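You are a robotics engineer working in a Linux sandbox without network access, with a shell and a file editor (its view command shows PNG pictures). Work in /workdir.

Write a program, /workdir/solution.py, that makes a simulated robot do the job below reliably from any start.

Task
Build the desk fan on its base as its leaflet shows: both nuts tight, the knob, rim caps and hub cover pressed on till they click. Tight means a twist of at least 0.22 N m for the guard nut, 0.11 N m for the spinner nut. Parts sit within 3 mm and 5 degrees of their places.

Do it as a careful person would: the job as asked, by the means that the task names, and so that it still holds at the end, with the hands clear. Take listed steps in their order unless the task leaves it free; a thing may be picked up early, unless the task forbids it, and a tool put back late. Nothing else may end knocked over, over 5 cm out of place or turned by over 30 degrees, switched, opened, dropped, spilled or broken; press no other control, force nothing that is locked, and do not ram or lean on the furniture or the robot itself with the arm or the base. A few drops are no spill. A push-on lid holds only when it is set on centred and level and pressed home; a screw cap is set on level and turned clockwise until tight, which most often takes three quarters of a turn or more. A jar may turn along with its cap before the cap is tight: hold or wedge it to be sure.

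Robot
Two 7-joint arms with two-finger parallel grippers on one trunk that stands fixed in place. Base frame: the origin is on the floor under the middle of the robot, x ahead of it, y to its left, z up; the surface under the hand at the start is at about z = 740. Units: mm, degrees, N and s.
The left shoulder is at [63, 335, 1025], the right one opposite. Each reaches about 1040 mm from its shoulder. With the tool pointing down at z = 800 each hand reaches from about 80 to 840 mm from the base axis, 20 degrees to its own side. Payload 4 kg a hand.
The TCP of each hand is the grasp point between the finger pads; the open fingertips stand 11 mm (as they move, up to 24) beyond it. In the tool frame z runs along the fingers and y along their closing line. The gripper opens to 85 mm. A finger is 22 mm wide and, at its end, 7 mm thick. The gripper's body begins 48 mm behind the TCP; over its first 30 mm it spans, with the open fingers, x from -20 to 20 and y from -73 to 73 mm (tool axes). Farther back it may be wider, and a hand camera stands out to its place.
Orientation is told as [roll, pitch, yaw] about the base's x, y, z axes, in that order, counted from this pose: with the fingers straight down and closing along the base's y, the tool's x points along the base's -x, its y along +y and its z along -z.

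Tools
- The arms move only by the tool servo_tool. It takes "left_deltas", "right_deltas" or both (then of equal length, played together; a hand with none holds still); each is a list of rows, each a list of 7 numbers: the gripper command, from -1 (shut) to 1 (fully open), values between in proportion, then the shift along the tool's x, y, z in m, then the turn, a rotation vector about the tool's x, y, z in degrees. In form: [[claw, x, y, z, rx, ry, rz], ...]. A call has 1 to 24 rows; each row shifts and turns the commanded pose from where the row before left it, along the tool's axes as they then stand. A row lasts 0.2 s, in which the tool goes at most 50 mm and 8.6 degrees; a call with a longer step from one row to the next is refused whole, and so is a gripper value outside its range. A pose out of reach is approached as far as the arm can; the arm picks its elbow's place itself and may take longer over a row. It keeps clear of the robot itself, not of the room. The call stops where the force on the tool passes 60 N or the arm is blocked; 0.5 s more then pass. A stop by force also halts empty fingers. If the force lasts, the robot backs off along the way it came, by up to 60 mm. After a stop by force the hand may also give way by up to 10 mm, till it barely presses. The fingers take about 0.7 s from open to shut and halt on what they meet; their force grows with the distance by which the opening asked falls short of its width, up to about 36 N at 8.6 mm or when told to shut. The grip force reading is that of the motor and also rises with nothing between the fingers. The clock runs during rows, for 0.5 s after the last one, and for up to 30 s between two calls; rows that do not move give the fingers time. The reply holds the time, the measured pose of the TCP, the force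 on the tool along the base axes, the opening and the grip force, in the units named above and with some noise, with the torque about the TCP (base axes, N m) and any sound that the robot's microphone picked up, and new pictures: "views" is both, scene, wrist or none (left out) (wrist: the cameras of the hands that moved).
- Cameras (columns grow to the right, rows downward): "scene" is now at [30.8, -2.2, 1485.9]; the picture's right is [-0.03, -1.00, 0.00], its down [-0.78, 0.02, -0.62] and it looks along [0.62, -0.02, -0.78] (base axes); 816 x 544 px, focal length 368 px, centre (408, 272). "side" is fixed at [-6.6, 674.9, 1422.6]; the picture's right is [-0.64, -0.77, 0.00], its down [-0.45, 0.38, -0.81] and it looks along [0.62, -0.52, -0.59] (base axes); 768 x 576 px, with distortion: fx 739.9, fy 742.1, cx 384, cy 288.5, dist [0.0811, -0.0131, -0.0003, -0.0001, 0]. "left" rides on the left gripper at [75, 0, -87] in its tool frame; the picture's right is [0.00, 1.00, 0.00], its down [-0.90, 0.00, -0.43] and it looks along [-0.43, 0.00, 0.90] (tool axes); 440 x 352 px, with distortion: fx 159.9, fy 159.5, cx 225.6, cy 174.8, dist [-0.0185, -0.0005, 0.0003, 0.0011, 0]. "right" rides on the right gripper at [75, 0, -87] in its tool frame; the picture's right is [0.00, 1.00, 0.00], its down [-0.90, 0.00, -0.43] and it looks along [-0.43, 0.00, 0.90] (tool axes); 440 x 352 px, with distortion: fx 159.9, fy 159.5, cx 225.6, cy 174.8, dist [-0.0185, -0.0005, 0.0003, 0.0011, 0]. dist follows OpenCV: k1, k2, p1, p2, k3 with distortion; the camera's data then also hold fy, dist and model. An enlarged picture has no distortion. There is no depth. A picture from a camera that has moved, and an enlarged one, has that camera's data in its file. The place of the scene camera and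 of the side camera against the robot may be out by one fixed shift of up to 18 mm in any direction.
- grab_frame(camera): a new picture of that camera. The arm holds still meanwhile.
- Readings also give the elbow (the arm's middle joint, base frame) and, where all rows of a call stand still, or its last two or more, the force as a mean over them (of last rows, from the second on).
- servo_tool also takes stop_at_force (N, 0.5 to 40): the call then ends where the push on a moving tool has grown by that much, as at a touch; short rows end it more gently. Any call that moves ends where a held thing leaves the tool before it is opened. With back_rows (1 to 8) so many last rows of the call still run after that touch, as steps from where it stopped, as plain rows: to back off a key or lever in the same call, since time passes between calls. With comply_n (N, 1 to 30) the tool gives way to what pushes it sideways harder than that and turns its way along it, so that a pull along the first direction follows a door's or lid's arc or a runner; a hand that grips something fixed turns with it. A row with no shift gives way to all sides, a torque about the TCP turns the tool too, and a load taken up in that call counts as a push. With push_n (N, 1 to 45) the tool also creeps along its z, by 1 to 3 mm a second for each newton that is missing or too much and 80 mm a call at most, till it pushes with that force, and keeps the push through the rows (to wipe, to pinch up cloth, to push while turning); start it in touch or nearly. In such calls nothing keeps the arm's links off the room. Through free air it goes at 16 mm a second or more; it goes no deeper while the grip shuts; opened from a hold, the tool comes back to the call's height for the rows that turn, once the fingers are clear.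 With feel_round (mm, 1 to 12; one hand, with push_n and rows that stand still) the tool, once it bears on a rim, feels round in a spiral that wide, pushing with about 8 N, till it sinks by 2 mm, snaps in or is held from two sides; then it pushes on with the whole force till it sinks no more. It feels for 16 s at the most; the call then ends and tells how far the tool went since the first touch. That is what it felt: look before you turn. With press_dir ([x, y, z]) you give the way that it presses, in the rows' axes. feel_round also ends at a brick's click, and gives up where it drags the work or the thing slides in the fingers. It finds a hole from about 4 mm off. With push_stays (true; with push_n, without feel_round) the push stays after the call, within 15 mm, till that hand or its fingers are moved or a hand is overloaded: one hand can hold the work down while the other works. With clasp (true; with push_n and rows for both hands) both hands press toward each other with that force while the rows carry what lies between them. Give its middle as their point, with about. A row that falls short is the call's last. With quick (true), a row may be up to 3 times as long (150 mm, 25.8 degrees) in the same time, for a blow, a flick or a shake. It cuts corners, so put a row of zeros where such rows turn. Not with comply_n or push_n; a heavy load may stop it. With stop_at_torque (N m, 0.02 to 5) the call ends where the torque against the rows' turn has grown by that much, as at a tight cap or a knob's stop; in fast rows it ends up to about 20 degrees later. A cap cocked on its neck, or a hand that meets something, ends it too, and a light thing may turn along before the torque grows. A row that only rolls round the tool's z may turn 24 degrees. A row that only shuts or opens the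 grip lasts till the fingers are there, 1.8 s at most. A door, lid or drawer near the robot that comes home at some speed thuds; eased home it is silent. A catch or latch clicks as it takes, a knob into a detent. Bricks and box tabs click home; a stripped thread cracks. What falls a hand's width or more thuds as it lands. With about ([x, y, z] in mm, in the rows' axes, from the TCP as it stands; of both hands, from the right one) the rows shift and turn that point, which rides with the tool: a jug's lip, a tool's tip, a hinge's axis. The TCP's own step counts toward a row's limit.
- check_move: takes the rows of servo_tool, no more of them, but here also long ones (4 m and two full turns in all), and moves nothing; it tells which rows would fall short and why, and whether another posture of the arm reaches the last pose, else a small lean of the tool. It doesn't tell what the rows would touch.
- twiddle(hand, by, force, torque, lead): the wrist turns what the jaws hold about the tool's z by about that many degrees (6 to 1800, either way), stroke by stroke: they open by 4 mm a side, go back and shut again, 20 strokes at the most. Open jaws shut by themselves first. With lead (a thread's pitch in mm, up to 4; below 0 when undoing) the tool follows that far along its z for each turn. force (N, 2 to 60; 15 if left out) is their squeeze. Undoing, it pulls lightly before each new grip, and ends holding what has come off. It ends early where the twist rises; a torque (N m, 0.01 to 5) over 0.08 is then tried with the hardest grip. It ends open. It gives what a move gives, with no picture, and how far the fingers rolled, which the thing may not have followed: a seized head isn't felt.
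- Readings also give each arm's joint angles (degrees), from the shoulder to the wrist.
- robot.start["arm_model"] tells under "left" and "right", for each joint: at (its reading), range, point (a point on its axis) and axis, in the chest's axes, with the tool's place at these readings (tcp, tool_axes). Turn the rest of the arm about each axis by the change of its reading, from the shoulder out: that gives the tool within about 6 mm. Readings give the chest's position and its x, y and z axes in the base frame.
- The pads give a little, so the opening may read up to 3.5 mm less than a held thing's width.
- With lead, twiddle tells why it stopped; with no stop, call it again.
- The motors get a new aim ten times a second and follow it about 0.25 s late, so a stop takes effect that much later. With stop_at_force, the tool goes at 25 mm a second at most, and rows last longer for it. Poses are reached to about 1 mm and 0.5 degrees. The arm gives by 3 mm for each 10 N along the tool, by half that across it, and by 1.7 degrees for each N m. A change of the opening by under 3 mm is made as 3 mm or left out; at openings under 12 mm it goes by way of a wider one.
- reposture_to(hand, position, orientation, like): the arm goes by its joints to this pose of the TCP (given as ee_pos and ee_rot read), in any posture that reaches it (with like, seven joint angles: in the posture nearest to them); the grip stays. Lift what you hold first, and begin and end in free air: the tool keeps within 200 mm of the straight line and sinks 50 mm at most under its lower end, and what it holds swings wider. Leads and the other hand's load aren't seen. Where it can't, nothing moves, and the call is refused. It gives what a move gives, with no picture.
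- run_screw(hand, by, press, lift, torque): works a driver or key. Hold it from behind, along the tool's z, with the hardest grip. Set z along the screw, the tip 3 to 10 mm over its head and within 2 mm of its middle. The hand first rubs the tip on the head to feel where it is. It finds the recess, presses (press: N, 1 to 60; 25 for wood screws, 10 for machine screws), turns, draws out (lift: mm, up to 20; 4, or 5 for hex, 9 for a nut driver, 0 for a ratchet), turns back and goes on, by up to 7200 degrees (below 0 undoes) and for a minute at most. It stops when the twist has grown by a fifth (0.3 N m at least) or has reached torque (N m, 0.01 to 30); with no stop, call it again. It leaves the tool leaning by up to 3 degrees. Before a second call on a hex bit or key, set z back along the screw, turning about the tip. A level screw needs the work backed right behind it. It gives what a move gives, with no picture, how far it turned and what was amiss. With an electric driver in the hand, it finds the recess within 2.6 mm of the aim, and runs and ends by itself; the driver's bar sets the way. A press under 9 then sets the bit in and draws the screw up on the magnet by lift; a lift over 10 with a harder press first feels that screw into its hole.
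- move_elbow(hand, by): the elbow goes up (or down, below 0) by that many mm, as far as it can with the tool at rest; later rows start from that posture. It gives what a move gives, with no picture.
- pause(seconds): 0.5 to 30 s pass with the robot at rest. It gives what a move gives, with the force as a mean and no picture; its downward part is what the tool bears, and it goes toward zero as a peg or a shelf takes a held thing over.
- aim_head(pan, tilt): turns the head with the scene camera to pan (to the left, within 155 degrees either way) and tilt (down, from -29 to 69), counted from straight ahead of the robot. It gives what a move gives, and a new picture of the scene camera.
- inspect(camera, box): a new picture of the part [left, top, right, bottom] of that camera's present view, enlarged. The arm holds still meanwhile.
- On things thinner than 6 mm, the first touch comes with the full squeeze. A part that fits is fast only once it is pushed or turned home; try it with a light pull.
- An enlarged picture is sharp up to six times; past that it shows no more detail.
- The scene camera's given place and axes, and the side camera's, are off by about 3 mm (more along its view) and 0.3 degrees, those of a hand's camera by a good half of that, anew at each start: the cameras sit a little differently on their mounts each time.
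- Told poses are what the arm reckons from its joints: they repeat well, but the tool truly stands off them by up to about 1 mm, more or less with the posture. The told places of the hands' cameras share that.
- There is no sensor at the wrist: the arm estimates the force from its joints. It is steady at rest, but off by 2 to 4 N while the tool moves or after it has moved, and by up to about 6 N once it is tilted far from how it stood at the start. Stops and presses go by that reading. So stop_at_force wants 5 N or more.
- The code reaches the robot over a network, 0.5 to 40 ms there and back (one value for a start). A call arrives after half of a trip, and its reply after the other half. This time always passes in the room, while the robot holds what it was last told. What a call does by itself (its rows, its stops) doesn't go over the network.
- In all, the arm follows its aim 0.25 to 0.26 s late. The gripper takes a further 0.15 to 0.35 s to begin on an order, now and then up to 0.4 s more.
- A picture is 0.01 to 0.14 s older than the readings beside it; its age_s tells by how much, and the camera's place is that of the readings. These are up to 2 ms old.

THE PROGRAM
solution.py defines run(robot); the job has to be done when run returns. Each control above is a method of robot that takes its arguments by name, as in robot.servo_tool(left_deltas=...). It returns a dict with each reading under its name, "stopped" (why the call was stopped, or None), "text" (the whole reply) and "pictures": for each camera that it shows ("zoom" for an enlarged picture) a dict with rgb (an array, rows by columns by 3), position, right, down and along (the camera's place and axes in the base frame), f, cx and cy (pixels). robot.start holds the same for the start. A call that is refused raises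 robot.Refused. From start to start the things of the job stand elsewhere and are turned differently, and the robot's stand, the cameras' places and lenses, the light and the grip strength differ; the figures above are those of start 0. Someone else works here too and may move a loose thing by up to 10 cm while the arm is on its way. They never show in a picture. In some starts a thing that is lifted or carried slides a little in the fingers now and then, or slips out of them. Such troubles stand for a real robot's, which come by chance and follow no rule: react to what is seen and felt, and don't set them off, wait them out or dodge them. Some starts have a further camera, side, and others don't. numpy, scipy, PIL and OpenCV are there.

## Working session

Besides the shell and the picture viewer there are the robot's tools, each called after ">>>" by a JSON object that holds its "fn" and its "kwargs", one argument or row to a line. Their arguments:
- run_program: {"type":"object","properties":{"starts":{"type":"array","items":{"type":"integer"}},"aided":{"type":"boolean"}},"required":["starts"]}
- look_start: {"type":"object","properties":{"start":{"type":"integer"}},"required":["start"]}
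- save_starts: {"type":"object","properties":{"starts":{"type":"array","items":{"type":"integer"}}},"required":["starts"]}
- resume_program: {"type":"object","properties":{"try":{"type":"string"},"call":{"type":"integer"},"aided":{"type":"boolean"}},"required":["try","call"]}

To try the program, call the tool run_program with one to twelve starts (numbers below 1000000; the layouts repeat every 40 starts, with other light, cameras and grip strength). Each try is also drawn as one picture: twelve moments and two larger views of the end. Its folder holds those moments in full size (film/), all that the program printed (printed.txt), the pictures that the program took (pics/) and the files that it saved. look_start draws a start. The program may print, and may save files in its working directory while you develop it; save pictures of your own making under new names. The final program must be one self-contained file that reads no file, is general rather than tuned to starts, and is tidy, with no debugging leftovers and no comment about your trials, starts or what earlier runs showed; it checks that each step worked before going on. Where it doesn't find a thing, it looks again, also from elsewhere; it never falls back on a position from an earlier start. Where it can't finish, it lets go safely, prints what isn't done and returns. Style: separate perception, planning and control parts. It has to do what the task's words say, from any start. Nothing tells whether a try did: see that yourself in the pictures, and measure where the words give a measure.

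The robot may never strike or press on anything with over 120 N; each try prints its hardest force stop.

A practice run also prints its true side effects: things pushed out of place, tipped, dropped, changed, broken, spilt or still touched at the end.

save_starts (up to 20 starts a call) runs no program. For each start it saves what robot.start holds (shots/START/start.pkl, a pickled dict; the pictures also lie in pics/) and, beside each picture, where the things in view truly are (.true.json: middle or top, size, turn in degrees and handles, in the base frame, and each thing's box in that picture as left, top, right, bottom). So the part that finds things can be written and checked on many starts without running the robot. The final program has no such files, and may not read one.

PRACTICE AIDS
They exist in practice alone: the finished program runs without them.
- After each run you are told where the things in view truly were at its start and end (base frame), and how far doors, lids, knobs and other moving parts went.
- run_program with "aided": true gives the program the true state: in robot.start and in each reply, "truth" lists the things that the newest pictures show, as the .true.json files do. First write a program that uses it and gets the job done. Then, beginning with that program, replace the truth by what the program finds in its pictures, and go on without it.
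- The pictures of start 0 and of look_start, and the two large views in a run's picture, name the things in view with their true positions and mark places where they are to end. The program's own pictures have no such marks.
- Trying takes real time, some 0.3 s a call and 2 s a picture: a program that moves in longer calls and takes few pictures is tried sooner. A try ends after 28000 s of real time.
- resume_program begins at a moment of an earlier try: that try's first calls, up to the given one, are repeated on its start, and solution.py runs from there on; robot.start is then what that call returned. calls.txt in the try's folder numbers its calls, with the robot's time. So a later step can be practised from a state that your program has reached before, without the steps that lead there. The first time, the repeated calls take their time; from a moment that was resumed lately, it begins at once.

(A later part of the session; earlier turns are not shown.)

```bash
cd /workdir; sed -n '/take right hub/,$p' runs/043_start155/trace.txt | grep -v "stroke\|  free \|STATE\|free_hands\|survey\|_base \|loose \[\|repeated" | sed 's/ cpu .*//; s/  */ /g; s/_locate//; s/\[ /[/g' | cut -c1-200 | head -64
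```

```text
[799.5 #375] take right hub cover 
[804.9 #377] o077_loose_hub_cover [807.8 -193.5 744. ] yaw -6.6 tilt 0.0 s 0.99 moved [-0.2 2.5 -0. ] err [-3.2 -1.5 -0. ]
[809.4 #380] o078_loose_hub_cover [807.4 -192.9 744. ] yaw -3.1 tilt 0.0 s 0.99 moved [-0.3 0.5 -0. ] err [-3.6 -0.9 -0. ]
[814.4 #382] lowered right touch False at [-0.3 -0.6 -0.6] F [1.4 0.7 -0.6] foot 
[816.2 #383] >>> Trouble: the fingers did not get the hub cover.
[818.7 #386] servo_tool right stopped in row 3 (right hand): the held thing left the tool; the commanded pose is now the | p [796.5 -195.4 808.4] F [1.9 0. -1.3] w 0.0
[818.7 #386] MOVE FAILED right [760.1 -201.9 985. ] [36.4 6.5 -176.6] [6. 70. -18. 31. 18. 71. 138.] w 0.0
[818.7 #386] >>> Trouble: the right arm was stopped: stopped in row 3 (right hand): the held thing left the tool; the commanded pose is now the measured one.
[831.3 #394] true [('hub cover', [821.0, -183.0, 752.0], 0)]
[846.0 #399] o083_seated_hub_cover [496.1 -18.8 919.5] yaw 179.5 tilt 0.0 s 0.09 moved [0. -0.1 9.2] err [-324.9 164.2 175.5]
[846.0 #399] take right hub cover 
[850.6 #401] o084_loose_hub_cover [817.3 -184.4 744. ] yaw 8.1 tilt 0.0 s 0.99 moved [-0.7 3.6 -0. ] err [-3.7 -1.4 -0. ]
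[855.1 #404] o085_loose_hub_cover [817.3 -183.7 744. ] yaw 21.8 tilt 0.0 s 0.96 moved [-0. 0.7 -0. ] err [-3.7 -0.7 -0. ]
[860.1 #406] lowered right touch False at [0.6 -0.5 0.3] F [1.2 -0.2 -0.7] foot 
[862.1 #407] servo_tool right stopped in row 1 (right hand): the held thing left the tool; the commanded pose is now the | p [815.6 -187. 785. ] F [0. -0.2 0.8] w 0.0
[862.1 #407] >>> Trouble: the fingers did not get the hub cover.
[874.3 #414] true [('hub cover', [832.0, -172.0, 752.0], 0)]
[889.4 #419] o090_seated_hub_cover [495.7 -18.7 917.8] yaw 179.5 tilt 0.0 s 0.10 moved [-0.1 0.1 7.5] err [-336.3 153.3 173.8]
[889.4 #419] take right hub cover 
[894.4 #421] o091_loose_hub_cover [829.2 -173.6 744. ] yaw 2.9 tilt 0.0 s 1.00 moved [1.2 2.4 -0. ] err [-2.8 -1.6 -0. ]
[898.9 #424] o092_loose_hub_cover [828.5 -173. 744. ] yaw 10.6 tilt 0.0 s 1.00 moved [-0.7 0.6 -0. ] err [-3.5 -1. -0. ]
[903.8 #426] lowered right touch False at [0.5 -0.3 -0.2] F [1.9 -1.4 0.2] foot 
[905.4 #427] >>> Trouble: the fingers did not get the hub cover.
[906.9 #428] servo_tool left stopped in row 1 (right hand): the held thing left the tool; the commanded pose is now the | p [400.1 479.5 1090.3] F [-0.8 -0.5 -0.9] w 0.0
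[919.9 #436] true [('hub cover', [836.0, -160.0, 752.0], 0)]
[934.2 #441] o097_seated_hub_cover [496. -18.4 915.6] yaw 179.5 tilt 0.0 s 0.09 moved [0.1 0.1 5.3] err [-340. 141.6 171.6]
[934.2 #441] take right hub cover 
[939.2 #443] o098_loose_hub_cover [833.7 -161.8 744. ] yaw 6.1 tilt 0.0 s 0.99 moved [1.7 2.2 -0. ] err [-2.3 -1.8 -0. ]
[943.7 #446] o099_loose_hub_cover [832.9 -161.2 744. ] yaw 19.8 tilt 0.0 s 0.93 moved [-0.7 0.6 -0. ] err [-3.1 -1.2 -0. ]
[948.7 #448] lowered right touch False at [0. -0.3 0.4] F [0.6 -0.7 -1.3] foot 
[950.3 #449] servo_tool right stopped in row 1 (right hand): the force on the tool passed its limit at 60 N (the reading | p [827.9 -165.3 784.8] F [1. -1.1 -0.8] w 0.0
[950.3 #449] >>> Trouble: the fingers did not get the hub cover.
[964.3 #458] true [('hub cover', [843.0, -143.0, 752.0], 0)]
[979.0 #463] o104_seated_hub_cover [495.9 -18.7 917.1] yaw 179.6 tilt 0.0 s 0.07 moved [-0. -0.2 6.8] err [-347.1 124.3 173.1]
[979.0 #463] take right hub cover 
[984.2 #465] o105_loose_hub_cover [839.8 -144.2 744. ] yaw -5.3 tilt 0.0 s 0.97 moved [1.8 1.8 -0. ] err [-3.2 -1.2 -0. ]
[988.7 #468] o106_loose_hub_cover [839.4 -143.8 743.9] yaw 8.8 tilt 0.0 s 0.96 moved [-0.4 0.4 -0.1] err [-3.6 -0.8 -0.1]
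[993.7 #470] lowered right touch False at [-0.4 -0.1 -0.2] F [1.6 -1.5 -0.3] foot 
[995.3 #471] >>> Trouble: the fingers did not get the hub cover.
[1011.3 #477] right_elbow right [399.4 -480. 1089.3] [-5. 8. 23. 90. -4. 82. 5.]
[1012.3 #480] true [('hub cover', [843.0, -143.0, 752.0], 0)]
[1026.7 #485] o111_seated_hub_cover [495.7 -18.7 918.7] yaw 179.5 tilt 0.0 s 0.10 moved [0. -0.1 8.4] err [-347.3 124.3 174.7]
[1026.7 #485] take right hub cover 
[1031.8 #487] o112_loose_hub_cover [839.7 -144.8 744. ] yaw -3.5 tilt 0.0 s 0.97 moved [1.7 3.2 -0. ] err [-3.3 -1.8 -0. ]
[1036.3 #490] o113_loose_hub_cover [839.2 -144.2 743.9] yaw 2.1 tilt 0.0 s 0.96 moved [-0.5 0.6 -0.1] err [-3.8 -1.2 -0.1]
[1041.3 #492] lowered right touch False at [-0.3 0.5 -0.6] F [1.3 -1.1 -0.6] foot 
[1042.9 #493] >>> Trouble: the fingers did not get the hub cover.
[1045.4 #496] servo_tool right stopped in row 3 (right hand): the held thing left the tool; the commanded pose is now the | p [827. -147. 802.7] F [0.9 -1.5 0.3] w 0.0
[1045.4 #496] MOVE FAILED right [791.1 -155.9 985. ] [35.9 8.9 -182.3] [8. 72. -25. 31. 26. 64. 145.] w 0.0
[1045.4 #496] >>> Trouble: the right arm was stopped: stopped in row 3 (right hand): the held thing left the tool; the commanded pose is now the measured one.
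[1045.4 #496] >>> Not done: hub cover.
```

View /workdir/runs/043_start155/film.png

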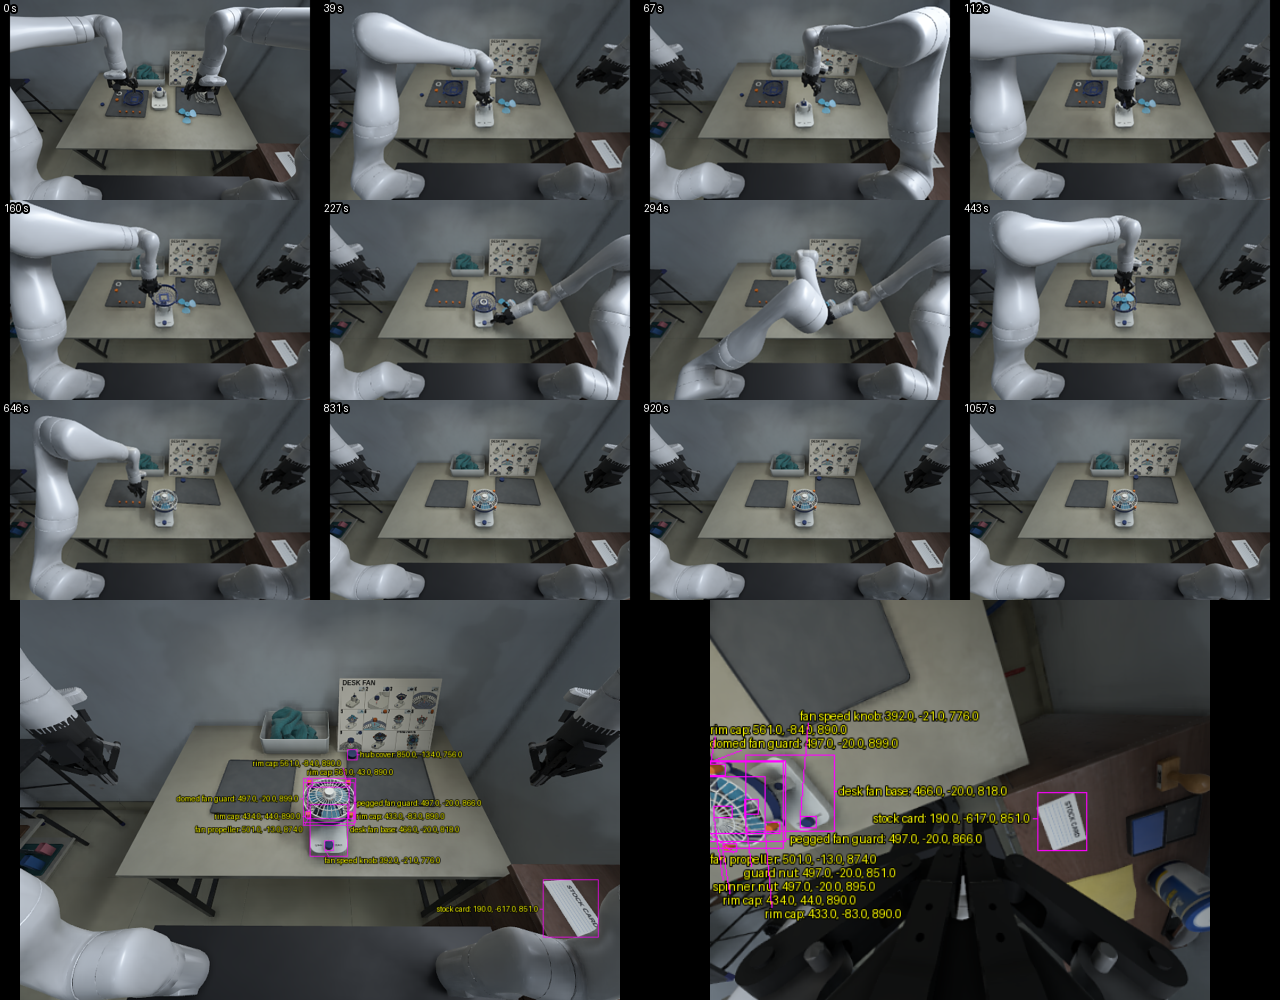

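```bash
cd /workdir && wc -l src/*.py && ls runs | tail -30
```

```text
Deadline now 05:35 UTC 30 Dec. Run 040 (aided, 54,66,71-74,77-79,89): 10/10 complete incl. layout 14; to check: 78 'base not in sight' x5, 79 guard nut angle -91
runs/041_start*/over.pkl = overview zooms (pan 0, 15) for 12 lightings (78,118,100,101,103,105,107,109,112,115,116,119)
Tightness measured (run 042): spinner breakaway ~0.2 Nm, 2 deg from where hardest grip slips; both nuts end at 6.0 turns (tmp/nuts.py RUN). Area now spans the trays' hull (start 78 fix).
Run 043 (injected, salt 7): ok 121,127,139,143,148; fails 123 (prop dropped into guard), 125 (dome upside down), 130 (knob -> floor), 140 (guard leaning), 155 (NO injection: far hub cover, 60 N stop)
   92 src/a_head.py
  139 src/b_solids.py
  130 src/c_parts.py
  205 src/d_fit.py
  218 src/e_survey.py
  124 src/f_measure.py
  384 src/g_plan.py
  316 src/h_control.py
  523 src/z_job.py
 2131 total
040_start72
040_start73
040_start74
040_start77
040_start78
040_start79
040_start89
041_start100
041_start101
041_start103
041_start105
041_start107
041_start109
041_start112
041_start115
041_start116
041_start118
041_start119
041_start78
042_start71
043_start121
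043_start123
043_start125
043_start127
043_start130
043_start139
043_start140
043_start143
043_start148
043_start155
```

```bash
cd /workdir && cat src/z_job.py
```

```text
# ============================================================================
# The job
# ============================================================================

ATTEMPTS = 8
TABLE_CORNERS = np.array([(x, y, TABLE_Z) for x in (250, 880) for y in (-620, 620)])
SPOTTING_ORDER = (REAR_GUARD, DOME, PROPELLER, HUB_COVER, GUARD_NUT, KNOB, SPINNER, RIM_CAP)
SEARCH_STATIONS = np.array([(420, 400), (660, 400), (660, 130), (420, 130),
                            (420, -130), (660, -130), (660, -400), (420, -400)])
PRESS_DEPTHS = range(8, 42, 3)
HARDEST_PRESS = 50.0
STEADYING_PUSH, TRAY_PUSH = 15.0, 45.0


class Job:

    def __init__(self, robot):
        self.link = Link(robot)
        self.arms = [Arm(self.link, side) for side in ("left", "right")]
        self.head = HeadCamera(self.link, "scene")
        self.world = World()
        self.steps, self.pan, self.surveyed = list(LEAFLET), 0, False
        self.clicks_before, self.presses = 0, 0

    def other(self, arm):
        return self.arms[arm is self.arms[0]]

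    def nearest_arm(self, point):
        """The nearer arm, unless the point is too close under its shoulder."""
        return min(self.arms, key=lambda arm: (arm.reach.distance(point) < CRAMPED,
                                               arm.reach.distance(point)))

    # ---- Looking round

    def overview(self):
        for arm in self.arms:
            arm.park()
        self.head.aim(self.pan, 53)
        picture = self.head.look(TABLE_CORNERS).picture
        self.head.gains = colour_gains(self.head.view(picture),
                                       plan_points(TABLE_Z)[70:290:4, 70:-70:4].reshape(-1, 3))
        return self.head.view(picture)

    def missing(self, part):
        """How many of a part are still to be fitted, but are not known to lie anywhere."""
        return sum(step.part is part for step in self.steps) - len(self.world.loose_ones(part))

    def pending(self):
        """The next part, as it would stand on its seat."""
        return [(step.part, self.world.seat(step, step.rest)) for step in self.steps[:1]]

    def fan_model(self):
        """The fan so far. Its next part hides some of it: in the fingers, or maybe on its seat."""
        world = self.world
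        held = [(arm.held, arm.pose @ arm.grasp) for arm in self.arms if arm.held]
        maybe = [(part, world.fan.inverse() @ pose) for part, pose in self.pending() if not held]
        return Model(world.built, held, maybe)

    def known(self):
        """What may hide a loose part, or be mistaken for one."""
        return self.world.parts() + [seated for seated in self.pending() if seated[0].radius < 30]

    def spot_loose(self, view):
        """Takes stock of the parts that are still to be fitted."""
        world = self.world
        spotter, world.loose = Spotter(view, world.table), []
        for part in SPOTTING_ORDER:
            mirages = [thing.pose.p for thing in world.mirages if thing.part.upright is part]
            spots = spotter.spot(part, self.known(), self.missing(part), mirages)
            world.loose += [Thing(part, spot) for spot in spots]

    def survey(self):
        view = self.overview()
        table = Table(view)
        if table.covers(self.world.table):
            self.world.table = table
        try:
            self.find_fan(self.head)
        except Trouble:
            self.watch_fan(self.nearest_arm(self.world.fan.p))
        self.spot_loose(view)

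    def look_for(self, arm, part):
        """One more of a part in the view of a hand's camera: on the table, or on other things."""
        world, view = self.world, arm.camera.look()
        for relief in (None, world.relief()):
            others = [thing.pose.p for thing in world.loose_ones(part)]
            for spot in Spotter(view, world.table, relief).spot(part, self.known(), 3, others):
                close = arm.camera.look(part.bounds(spot, 22))
                stance, pose, support = locate_loose(close, part, spot, world.parts())
                if support > ENOUGH:
                    return Thing(stance, pose)
        return None

    def search(self, part):
        """Looks for one more of a part with the hands' cameras: round the fan, then all over."""
        tour = [(self.world.fan.p, roll) for roll in (0, 110, -110)]
        for station, roll in tour + [(np.r_[spot, TABLE_Z], 0) for spot in SEARCH_STATIONS]:
            arm = self.nearest_arm(station)
            self.other(arm).park()
            arm.set_opening(85)
            arm.travel(arm.reach.over(station, TRAVEL_Z + 30, roll))
            thing = self.look_for(arm, part)
            if thing:
                return self.world.loose.append(thing)

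    def find_fan(self, camera):
        """Measures the fan where it stood, else within a hand's breadth of there."""
        world = self.world
        for reach, turned in ((10, 4), (130, 40)):
            view = camera.look(world.fan_bounds(reach))
            pose, support = locate(view, self.fan_model(), world.fan, reach, turns_of(BASE, turned))
            if support > ENOUGH:
                world.fan = pose
                return view
        raise Trouble("the fan is not in sight")

    def watch_fan(self, arm):
        self.other(arm).park()
        arm.travel(arm.reach.over(self.world.fan.p, TRAVEL_Z))
        return self.find_fan(arm.camera)

    # ---- Getting ready

    def find_base(self):
        """Finds the base from the head, then sets the head camera's place right by a hand's."""
        world, head = self.world, self.head
        view = self.overview()
        world.table = Table(view)
        for spot in Spotter(view, world.table).spot(BASE, [], 2):
            close = head.look(BASE.bounds(spot))
            world.fan, support = locate_base(close, spot)
            if support > ENOUGH:
                break
        else:
            self.pan = 15 if self.pan <= 0 else -15
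            raise Trouble("the base is not in sight")
        from_head, _ = fit_pose([close], Model.of(BASE), world.fan, (30, 30, 30, 0.3, 0.3, 4))

        arm = self.nearest_arm(world.fan.p)
        arm.travel(arm.reach.over(world.fan.p, TRAVEL_Z, 90))
        self.balance_colours(arm)
        seen = arm.camera.look(BASE.bounds(world.fan, 30))
        world.fan, support = locate(seen, Model.of(BASE), world.fan, 32, turns_of(BASE, 4))
        if support < ENOUGH:
            raise Trouble("the base is not where the head camera saw it")
        head.mount = head.mount.shifted((world.fan.p - from_head.p) @ close.told.R)
        view = head.view(view.picture)
        world.table = Table(view)
        self.spot_loose(view)
        self.surveyed = True

    def balance_colours(self, arm):
        bare = plan_points(TABLE_Z)[grown(self.world.table.bare, -20)]
        near = np.linalg.norm(bare - arm.pose.p, axis=1) < 550
        arm.camera.gains = colour_gains(arm.camera.look(), bare[near][::4])

    def draw_base_near(self):
        """Carries the base just clear of the table to where both hands can work on it."""
        world = self.world
        shift = plan_base_shift(world, [arm.reach for arm in self.arms])
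        if not shift.any():
            return
        arm, base = self.nearest_arm(world.fan.p), Thing(BASE, world.fan)
        goal = world.fan.p + shift
        self.take(arm, base)
        arm.play(arm.rows_to(arm.aim.shifted(UP * 9), 3))    # stretched out, the arm sags under it
        arm.move(arm.aim.shifted(goal - base.pose.p), 10)
        arm.feel(arm.aim.shifted(-UP * 10), step=2)
        world.fan = Pose.level(goal, base.pose.yaw)
        arm.let_go(BASE)
        arm.rise(step=GENTLY)

    def calibrate(self, arm):
        """Finds how a hand's camera sits, from views of the base from both sides."""
        world, views, places = self.world, [], []
        self.other(arm).park()
        for roll, back in ((90, 0), (-90, 0), (-90, 45)):
            arm.travel(arm.reach.over(world.fan.p, 945, roll) @ Pose((back, 0, 0)))
            if not views:
                self.balance_colours(arm)
            views.append(self.find_fan(arm.camera))
            views.append(arm.camera.look(world.fan(
                [heading(a) * 45 + UP * z for a in range(0, 360, 30) for z in (100, 150)])))
            places.append(world.fan.p)
        if np.ptp(places, axis=0).max() > 10:
            raise Trouble("the base has moved between two pictures")
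        arm.camera.mount, world.fan = fit_mount(views, Model.of(BASE), world.fan)

    # ---- Taking a part

    def look_down(self, arm, thing, grip, height):
        """Hovers over a grip and measures the thing there, and the stance that it has."""
        part = thing.part
        arm.set_opening(part.width + FINGER_ROOM)
        arm.travel(arm.reach.above(grip, height))
        view = arm.camera.look(part.bounds(thing.pose, 22))
        if part is BASE:
            pose, support = locate(view, Model.of(part), thing.pose, 18, turns_of(part, 4))
        else:
            part, pose, support = locate_loose(view, part, thing.pose, self.world.parts(but=thing))
        if support < ENOUGH:
            self.world.mirages.append(thing)
            raise Trouble(f"the {part.name} is not where it was")
        thing.part, thing.pose = part, pose

    def line_up(self, arm, thing, offset):
        """Brings the open hand over a thing, and gives the tool pose that takes it."""
        self.look_down(arm, thing, plan_grip(self.world, arm.reach, thing, offset), TRAVEL_Z)
        for _ in range(3):
            part, pose = thing.part, thing.pose
            grip = plan_grip(self.world, arm.reach, thing, offset)
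            self.look_down(arm, thing, grip, max(HOVER_Z, pose.p[2] + part.height + 48))
            period = 360 if part.fallen else part.period
            turned = wrap(thing.pose.yaw - pose.yaw, period) if period else 0.0
            if thing.part is part and abs(turned) < 20:
                return Pose.level(thing.pose.p, turned) @ grip.shifted(-pose.p)
        raise Trouble(f"it is not clear how the {thing.part.name} lies")

    def take(self, arm, thing, offset=0.0):
        """Closes the fingers on a thing where it stands."""
        grip, part = self.line_up(arm, thing, offset), thing.part
        arm.move(arm.reach.above(grip, arm.aim.p[2]))
        spare = min(8, part.height - 4 - part.tips)
        low_enough = max(thing.pose.p[2] + part.tips + spare + fingertip(part.width),
                         grip.p[2] + 1.5)
        if arm.lower(grip, (TOUCH, TOUCH + 3), low_enough):
            arm.move(arm.aim.shifted(UP * 1.0))
        if arm.pose.p[2] > low_enough + 1.5:
            raise Trouble(f"the fingers met something on their way to the {part.name}")
        arm.grip(0)
        if not arm.holds(part):
            raise Trouble(f"the fingers did not get the {part.name}")
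        arm.held, arm.grasp = part, expected_grasp(arm.pose, thing)

    def set_down(self, arm):
        """Sets what a hand holds on a clear spot of the table, and lets go."""
        arm.rise(step=GENTLY)
        tool, thing = plan_setting_down(self.world, arm.reach, arm.held, arm.grasp, arm.pose.p)
        arm.travel(tool.shifted(UP * 40))
        arm.lower(tool.shifted(-UP * 6), (TOUCH, TOUCH + 3), tool.p[2] + 10)
        arm.let_go(arm.held)
        self.world.loose.append(thing)
        arm.move(arm.aim.shifted(UP * 45), GENTLY)
        return thing

    def bear_on(self, helper, tool, force):
        """One hand holds something down with its shut fingers."""
        helper.set_opening(0)
        helper.travel(tool.shifted(UP * 30))
        helper.lower(tool.shifted(-UP * 4), (6, 9), tool.p[2] + 14, step=2)
        if not -4 < helper.pose.p[2] - tool.p[2] < 16:
            raise Trouble("what is to be held down is not felt")
        helper.bear_down(force)

    def fetch(self, arm, thing, step):
        """Lifts a loose part. One that has fallen over or may lie askew is first stood level."""
        world, helper = self.world, self.other(arm)
        for _ in range(6):
            helper.park()
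            wedged, offset = world.is_wedged(thing), plan_offset(world, arm.reach, step)
            if wedged:
                grip = plan_grip(world, arm.reach, thing, offset)
                arm.park()
                self.bear_on(helper, plan_tray_hold(world, helper.reach, thing, grip), TRAY_PUSH)
            self.take(arm, thing, offset)
            if wedged:
                arm.pull_free()
            world.loose.remove(thing)
            self.clicks_before, self.presses = self.link.clicks, 0
            arm.rise(max(HOVER_Z, arm.aim.p[2] + 60), GENTLY)
            helper.park()
            if world.stands_level(thing):
                return
            thing = self.set_down(arm)
        raise Trouble(f"the {step.part.name} does not stand level")

    # ---- Fitting a part

    def check_grasp(self, arm):
        """Measures how the held part sits in the fingers; tells whether it is seen there."""
        expected = arm.pose @ arm.grasp
        view = arm.camera.look(arm.held.bounds(expected, 14))
        pose, support = locate_held(view, arm.held, expected, self.world.fan_parts())
        if support > ENOUGH:
            arm.grasp = arm.pose.inverse() @ pose
        return support > ENOUGH

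    def check_seat(self, arm, step):
        """Measures the fan from close by a step's seat."""
        world = self.world
        view = arm.camera.look(step.part.bounds(world.seat(step, step.rest - 12), 40))
        pose, support = locate(view, self.fan_model(), world.fan, 5, spread=SLIDING)
        if support > ENOUGH:
            world.fan = pose
        else:
            self.find_fan(arm.camera)

    def insert(self, arm, step, tool_at):
        """Feels the held part down from over its seat; tells whether it has entered."""
        def foot():
            return (arm.pose @ arm.grasp).p[2] - TABLE_Z

        def lower(forces):
            goal = arm.aim.shifted(UP * (tool_at(step.rest - 3).p[2] - arm.aim.p[2]))
            arm.lower(goal, forces, tool_at(step.rest + 1.8).p[2], step=2.5)

        lower((6, 9))
        if foot() > step.sunk and step.part.radius < 30:
            self.check_grasp(arm)
        if step.sunk < foot() < step.mouth + 3:
            arm.feel_round()
            lower((6,))
        return arm.holds(step.part) and (foot() < step.sunk or arm.is_caught())

    def put_on(self, arm, step):
        """Lowers the held part onto its seat and lets it go there."""
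        world, part = self.world, step.part
        turned, _ = plan_placing(world, arm.reach, part, arm.grasp, world.seat(step, step.rest))

        def tool_at(height):
            return world.seat(step, height) @ turned @ arm.grasp.inverse()

        for _ in range(2):
            arm.travel(plan_lookout(arm.reach, part, arm.grasp, tool_at(step.rest), arm.aim.p))
            self.find_fan(arm.camera)
            if part.radius < 30:
                arm.travel(tool_at(step.mouth + 22))
            if not self.check_grasp(arm):
                raise Trouble(f"the {part.name} is not seen in the fingers")
            if part.radius < 30:
                self.check_seat(arm, step)
            arm.travel(tool_at(step.mouth + 6))
            if self.insert(arm, step, tool_at):
                arm.let_go(part)
                arm.rise(TABLE_Z + step.mouth + part.height + 45, GENTLY)
                return
            arm.rise(step=GENTLY)
        raise Trouble(f"the {part.name} does not go onto its seat")

    def on_seat(self, arm, step):
        """The pose of a step's part if it is on its seat. A guard askew there counts as loose."""
        world, part = self.world, step.part
        if step.clicks and self.clicked():
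            return world.seat(step, step.home)
        yaw, seat = yaw_and_tilt(arm.aim)[0], world.seat(step, step.rest).p
        if part.radius > 30:
            arm.travel(arm.reach.over(seat, TRAVEL_Z, yaw=yaw))
            view = self.find_fan(arm.camera)
        else:
            arm.travel(arm.reach.over(seat, seat[2] + part.height + 65, yaw=yaw))
            self.check_seat(arm, step)
            view = arm.camera.look(part.bounds(world.seat(step, step.rest), 20))
        low, high = (world.seat(step, height) for height in
                     (step.home, step.sunk if step.clicks else step.rest))
        pose, support = locate_seated(view, part, low, high, world.fan_parts())
        if (support > SURELY and np.linalg.norm((pose.p - low.p)[:2]) < 3 and pose.tilt < 2.5
                and low.p[2] - 3 < pose.p[2] < high.p[2] + 3):
            return pose
        if support > ENOUGH and part.period:
            world.loose = [thing for thing in world.loose if thing.part is not part]
            world.loose.append(Thing(part, pose))
        return None

    def press(self, arm, step):
        """Presses on a part with shut fingers, harder and harder till it clicks."""
        world = self.world
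        top = world.seat(step, step.rest).p + UP * (step.part.height + fingertip(0))
        highest = top[2] + step.sunk - step.rest + 1
        arm.set_opening(0)
        arm.travel(tool_pose(top + UP * 12, yaw_and_tilt(arm.aim)[0]))
        arm.lower(arm.aim.shifted(-UP * 18), (6, 9), top[2] + 3, step=2)
        touch, clicks = arm.pose, self.link.clicks
        if not top[2] - 4 < touch.p[2] < highest:
            raise Trouble(f"the {step.part.name} is not felt on its seat")
        way = plan_press_way(world, arm.reach, step)
        for depth in PRESS_DEPTHS:
            stopped = arm.play(arm.rows_to(touch.shifted(way * depth), 2.5) + arm.still(2))
            if stopped or self.link.clicks > clicks or arm.push > HARDEST_PRESS:
                break
        arm.play(arm.rows_to(touch.shifted(UP * 2), 4))
        arm.rise(top[2] + 30, GENTLY)

    def steady(self, helper):
        """One hand bears down on the base's plate, so that it does not turn with a nut."""
        self.watch_fan(helper)
        self.bear_on(helper, plan_steadying(self.world, helper.reach), STEADYING_PUSH)

    def screw(self, arm, step, nut):
        """Runs a nut down its thread in long strokes, then tightens it."""
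        part = step.part
        tool = tool_pose(nut.p + UP * (part.tips + fingertip(part.width)), arm.stroke_yaw())
        arm.set_opening(part.width + FINGER_ROOM)
        arm.move(Pose(arm.aim.p, tool.R))
        arm.move(Pose([*tool.p[:2], arm.aim.p[2]], tool.R))
        arm.lower(tool, (TOUCH, TOUCH + 3), tool.p[2] + 2)
        if arm.pose.p[2] > tool.p[2] + 2:
            raise Trouble(f"the fingers do not get round the {part.name}")
        to_go = min(nut.p[2] - TABLE_Z, step.rest) - step.home
        for stroke in range(int(max(to_go - 0.3, 0) / STROKE_FEED)):
            arm.stroke(part.width, STROKE_FEED + (stroke == 0))
        stops = 0
        for _ in range(5):
            if stops < 2:
                stops += arm.twiddle(90 if stops else 540, step.torque)
        arm.let_go(part)
        arm.rise(arm.aim.p[2] + 45, GENTLY)
        if stops < 2:
            raise Trouble(f"the {part.name} does not come tight")

    def clicked(self):
        return self.link.clicks > self.clicks_before

    def press_home(self, arm, step):
        """Makes sure of a push fit: it clicks, or else stays put under the hardest press twice."""
        if not self.clicked():
            self.press(arm, step)
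            self.presses += 1
        if not self.clicked() and self.presses < 2:
            raise Trouble(f"the {step.part.name} does not click")

    def loose_part(self, part, again):
        world = self.world
        if again and self.missing(part):
            self.search(part)
        if not world.loose_ones(part):
            raise Trouble(f"no {part.name} is in sight")
        return min(world.loose_ones(part), key=lambda t: np.linalg.norm(t.pose.p - world.fan.p))

    def fit(self, step, again):
        """One step of the leaflet. Once tried before, its part may be on its seat already."""
        world, part = self.world, step.part
        arm, pose = self.nearest_arm(world.seat(step, 0).p), None
        if again:
            view = self.watch_fan(arm)
            world.fan, _ = locate_turned(view, self.fan_model(), world.fan)
            pose = self.on_seat(arm, step)
        if pose is None:
            thing = self.loose_part(part, again)
            arm = self.nearest_arm(thing.pose.p)
            self.fetch(arm, thing, step)
            self.put_on(arm, step)
        if step.clicks:
            self.press_home(arm, step)
        if step.torque:
            self.steady(self.other(arm))
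        pose = self.on_seat(arm, step)
        if pose and step.torque:
            self.screw(arm, step, pose)
            pose = self.on_seat(arm, step)
            arm.park()
            if pose and pose.p[2] > TABLE_Z + step.home + 3:
                raise Trouble(f"the {part.name} is stuck above its seat")
        if pose is None:
            raise Trouble(f"the {part.name} is not on its seat")
        seat = Pose.level(np.r_[pose.p[:2], TABLE_Z + step.home], pose.yaw)
        world.built.append((part, world.fan.inverse() @ seat))

    # ---- The whole

    def release(self, arm):
        """Opens the fingers, unless they hold a part that can be put down elsewhere."""
        if arm.held is BASE:
            if arm.is_gripping:
                arm.feel(arm.aim.shifted(-UP * 10), step=2)
            base = arm.pose @ arm.grasp
            self.world.fan = Pose.level([*base.p[:2], TABLE_Z], base.yaw)
        elif arm.held and arm.is_gripping:
            return
        arm.held = None
        if arm.is_gripping:
            arm.set_opening(arm.opening + FINGER_ROOM)
        arm.play(arm.still())

    def free_hands(self):
        """Puts down what the hands hold, and takes them clear of everything."""
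        for arm in sorted(self.arms, key=lambda arm: arm.lean):
            self.release(arm)
            arm.rise(step=GENTLY)
            if not arm.held:
                arm.park()
        for arm in self.arms:
            if arm.held:
                self.set_down(arm)
                arm.park()

    def persist(self, action):
        """Tries something several times, with a new look round after each trouble."""
        for attempt in range(ATTEMPTS):
            try:
                if attempt:
                    self.free_hands()
                    if self.surveyed:
                        self.survey()
                return action(attempt > 0)
            except Trouble as trouble:
                print(f"Trouble: {trouble}.")
        raise Trouble("giving up")

    def build(self):
        self.persist(lambda again: self.find_base())
        self.persist(lambda again: self.draw_base_near())
        for arm in reversed(self.arms):
            self.persist(lambda again: self.calibrate(arm))
        while self.steps:
            self.clicks_before, self.presses = self.link.clicks, 0
            self.persist(lambda again: self.fit(self.steps[0], again))
            print(f"Fitted the {self.steps.pop(0).part.name}.")


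def run(robot):
    job = Job(robot)
    try:
        job.build()
    except Trouble:
        print("Not done: " + ", ".join(step.part.name for step in job.steps) + ".")
    for _ in range(3):
        try:
            return job.free_hands()
        except Trouble as trouble:
            print(f"Trouble in taking the hands clear: {trouble}.")
```

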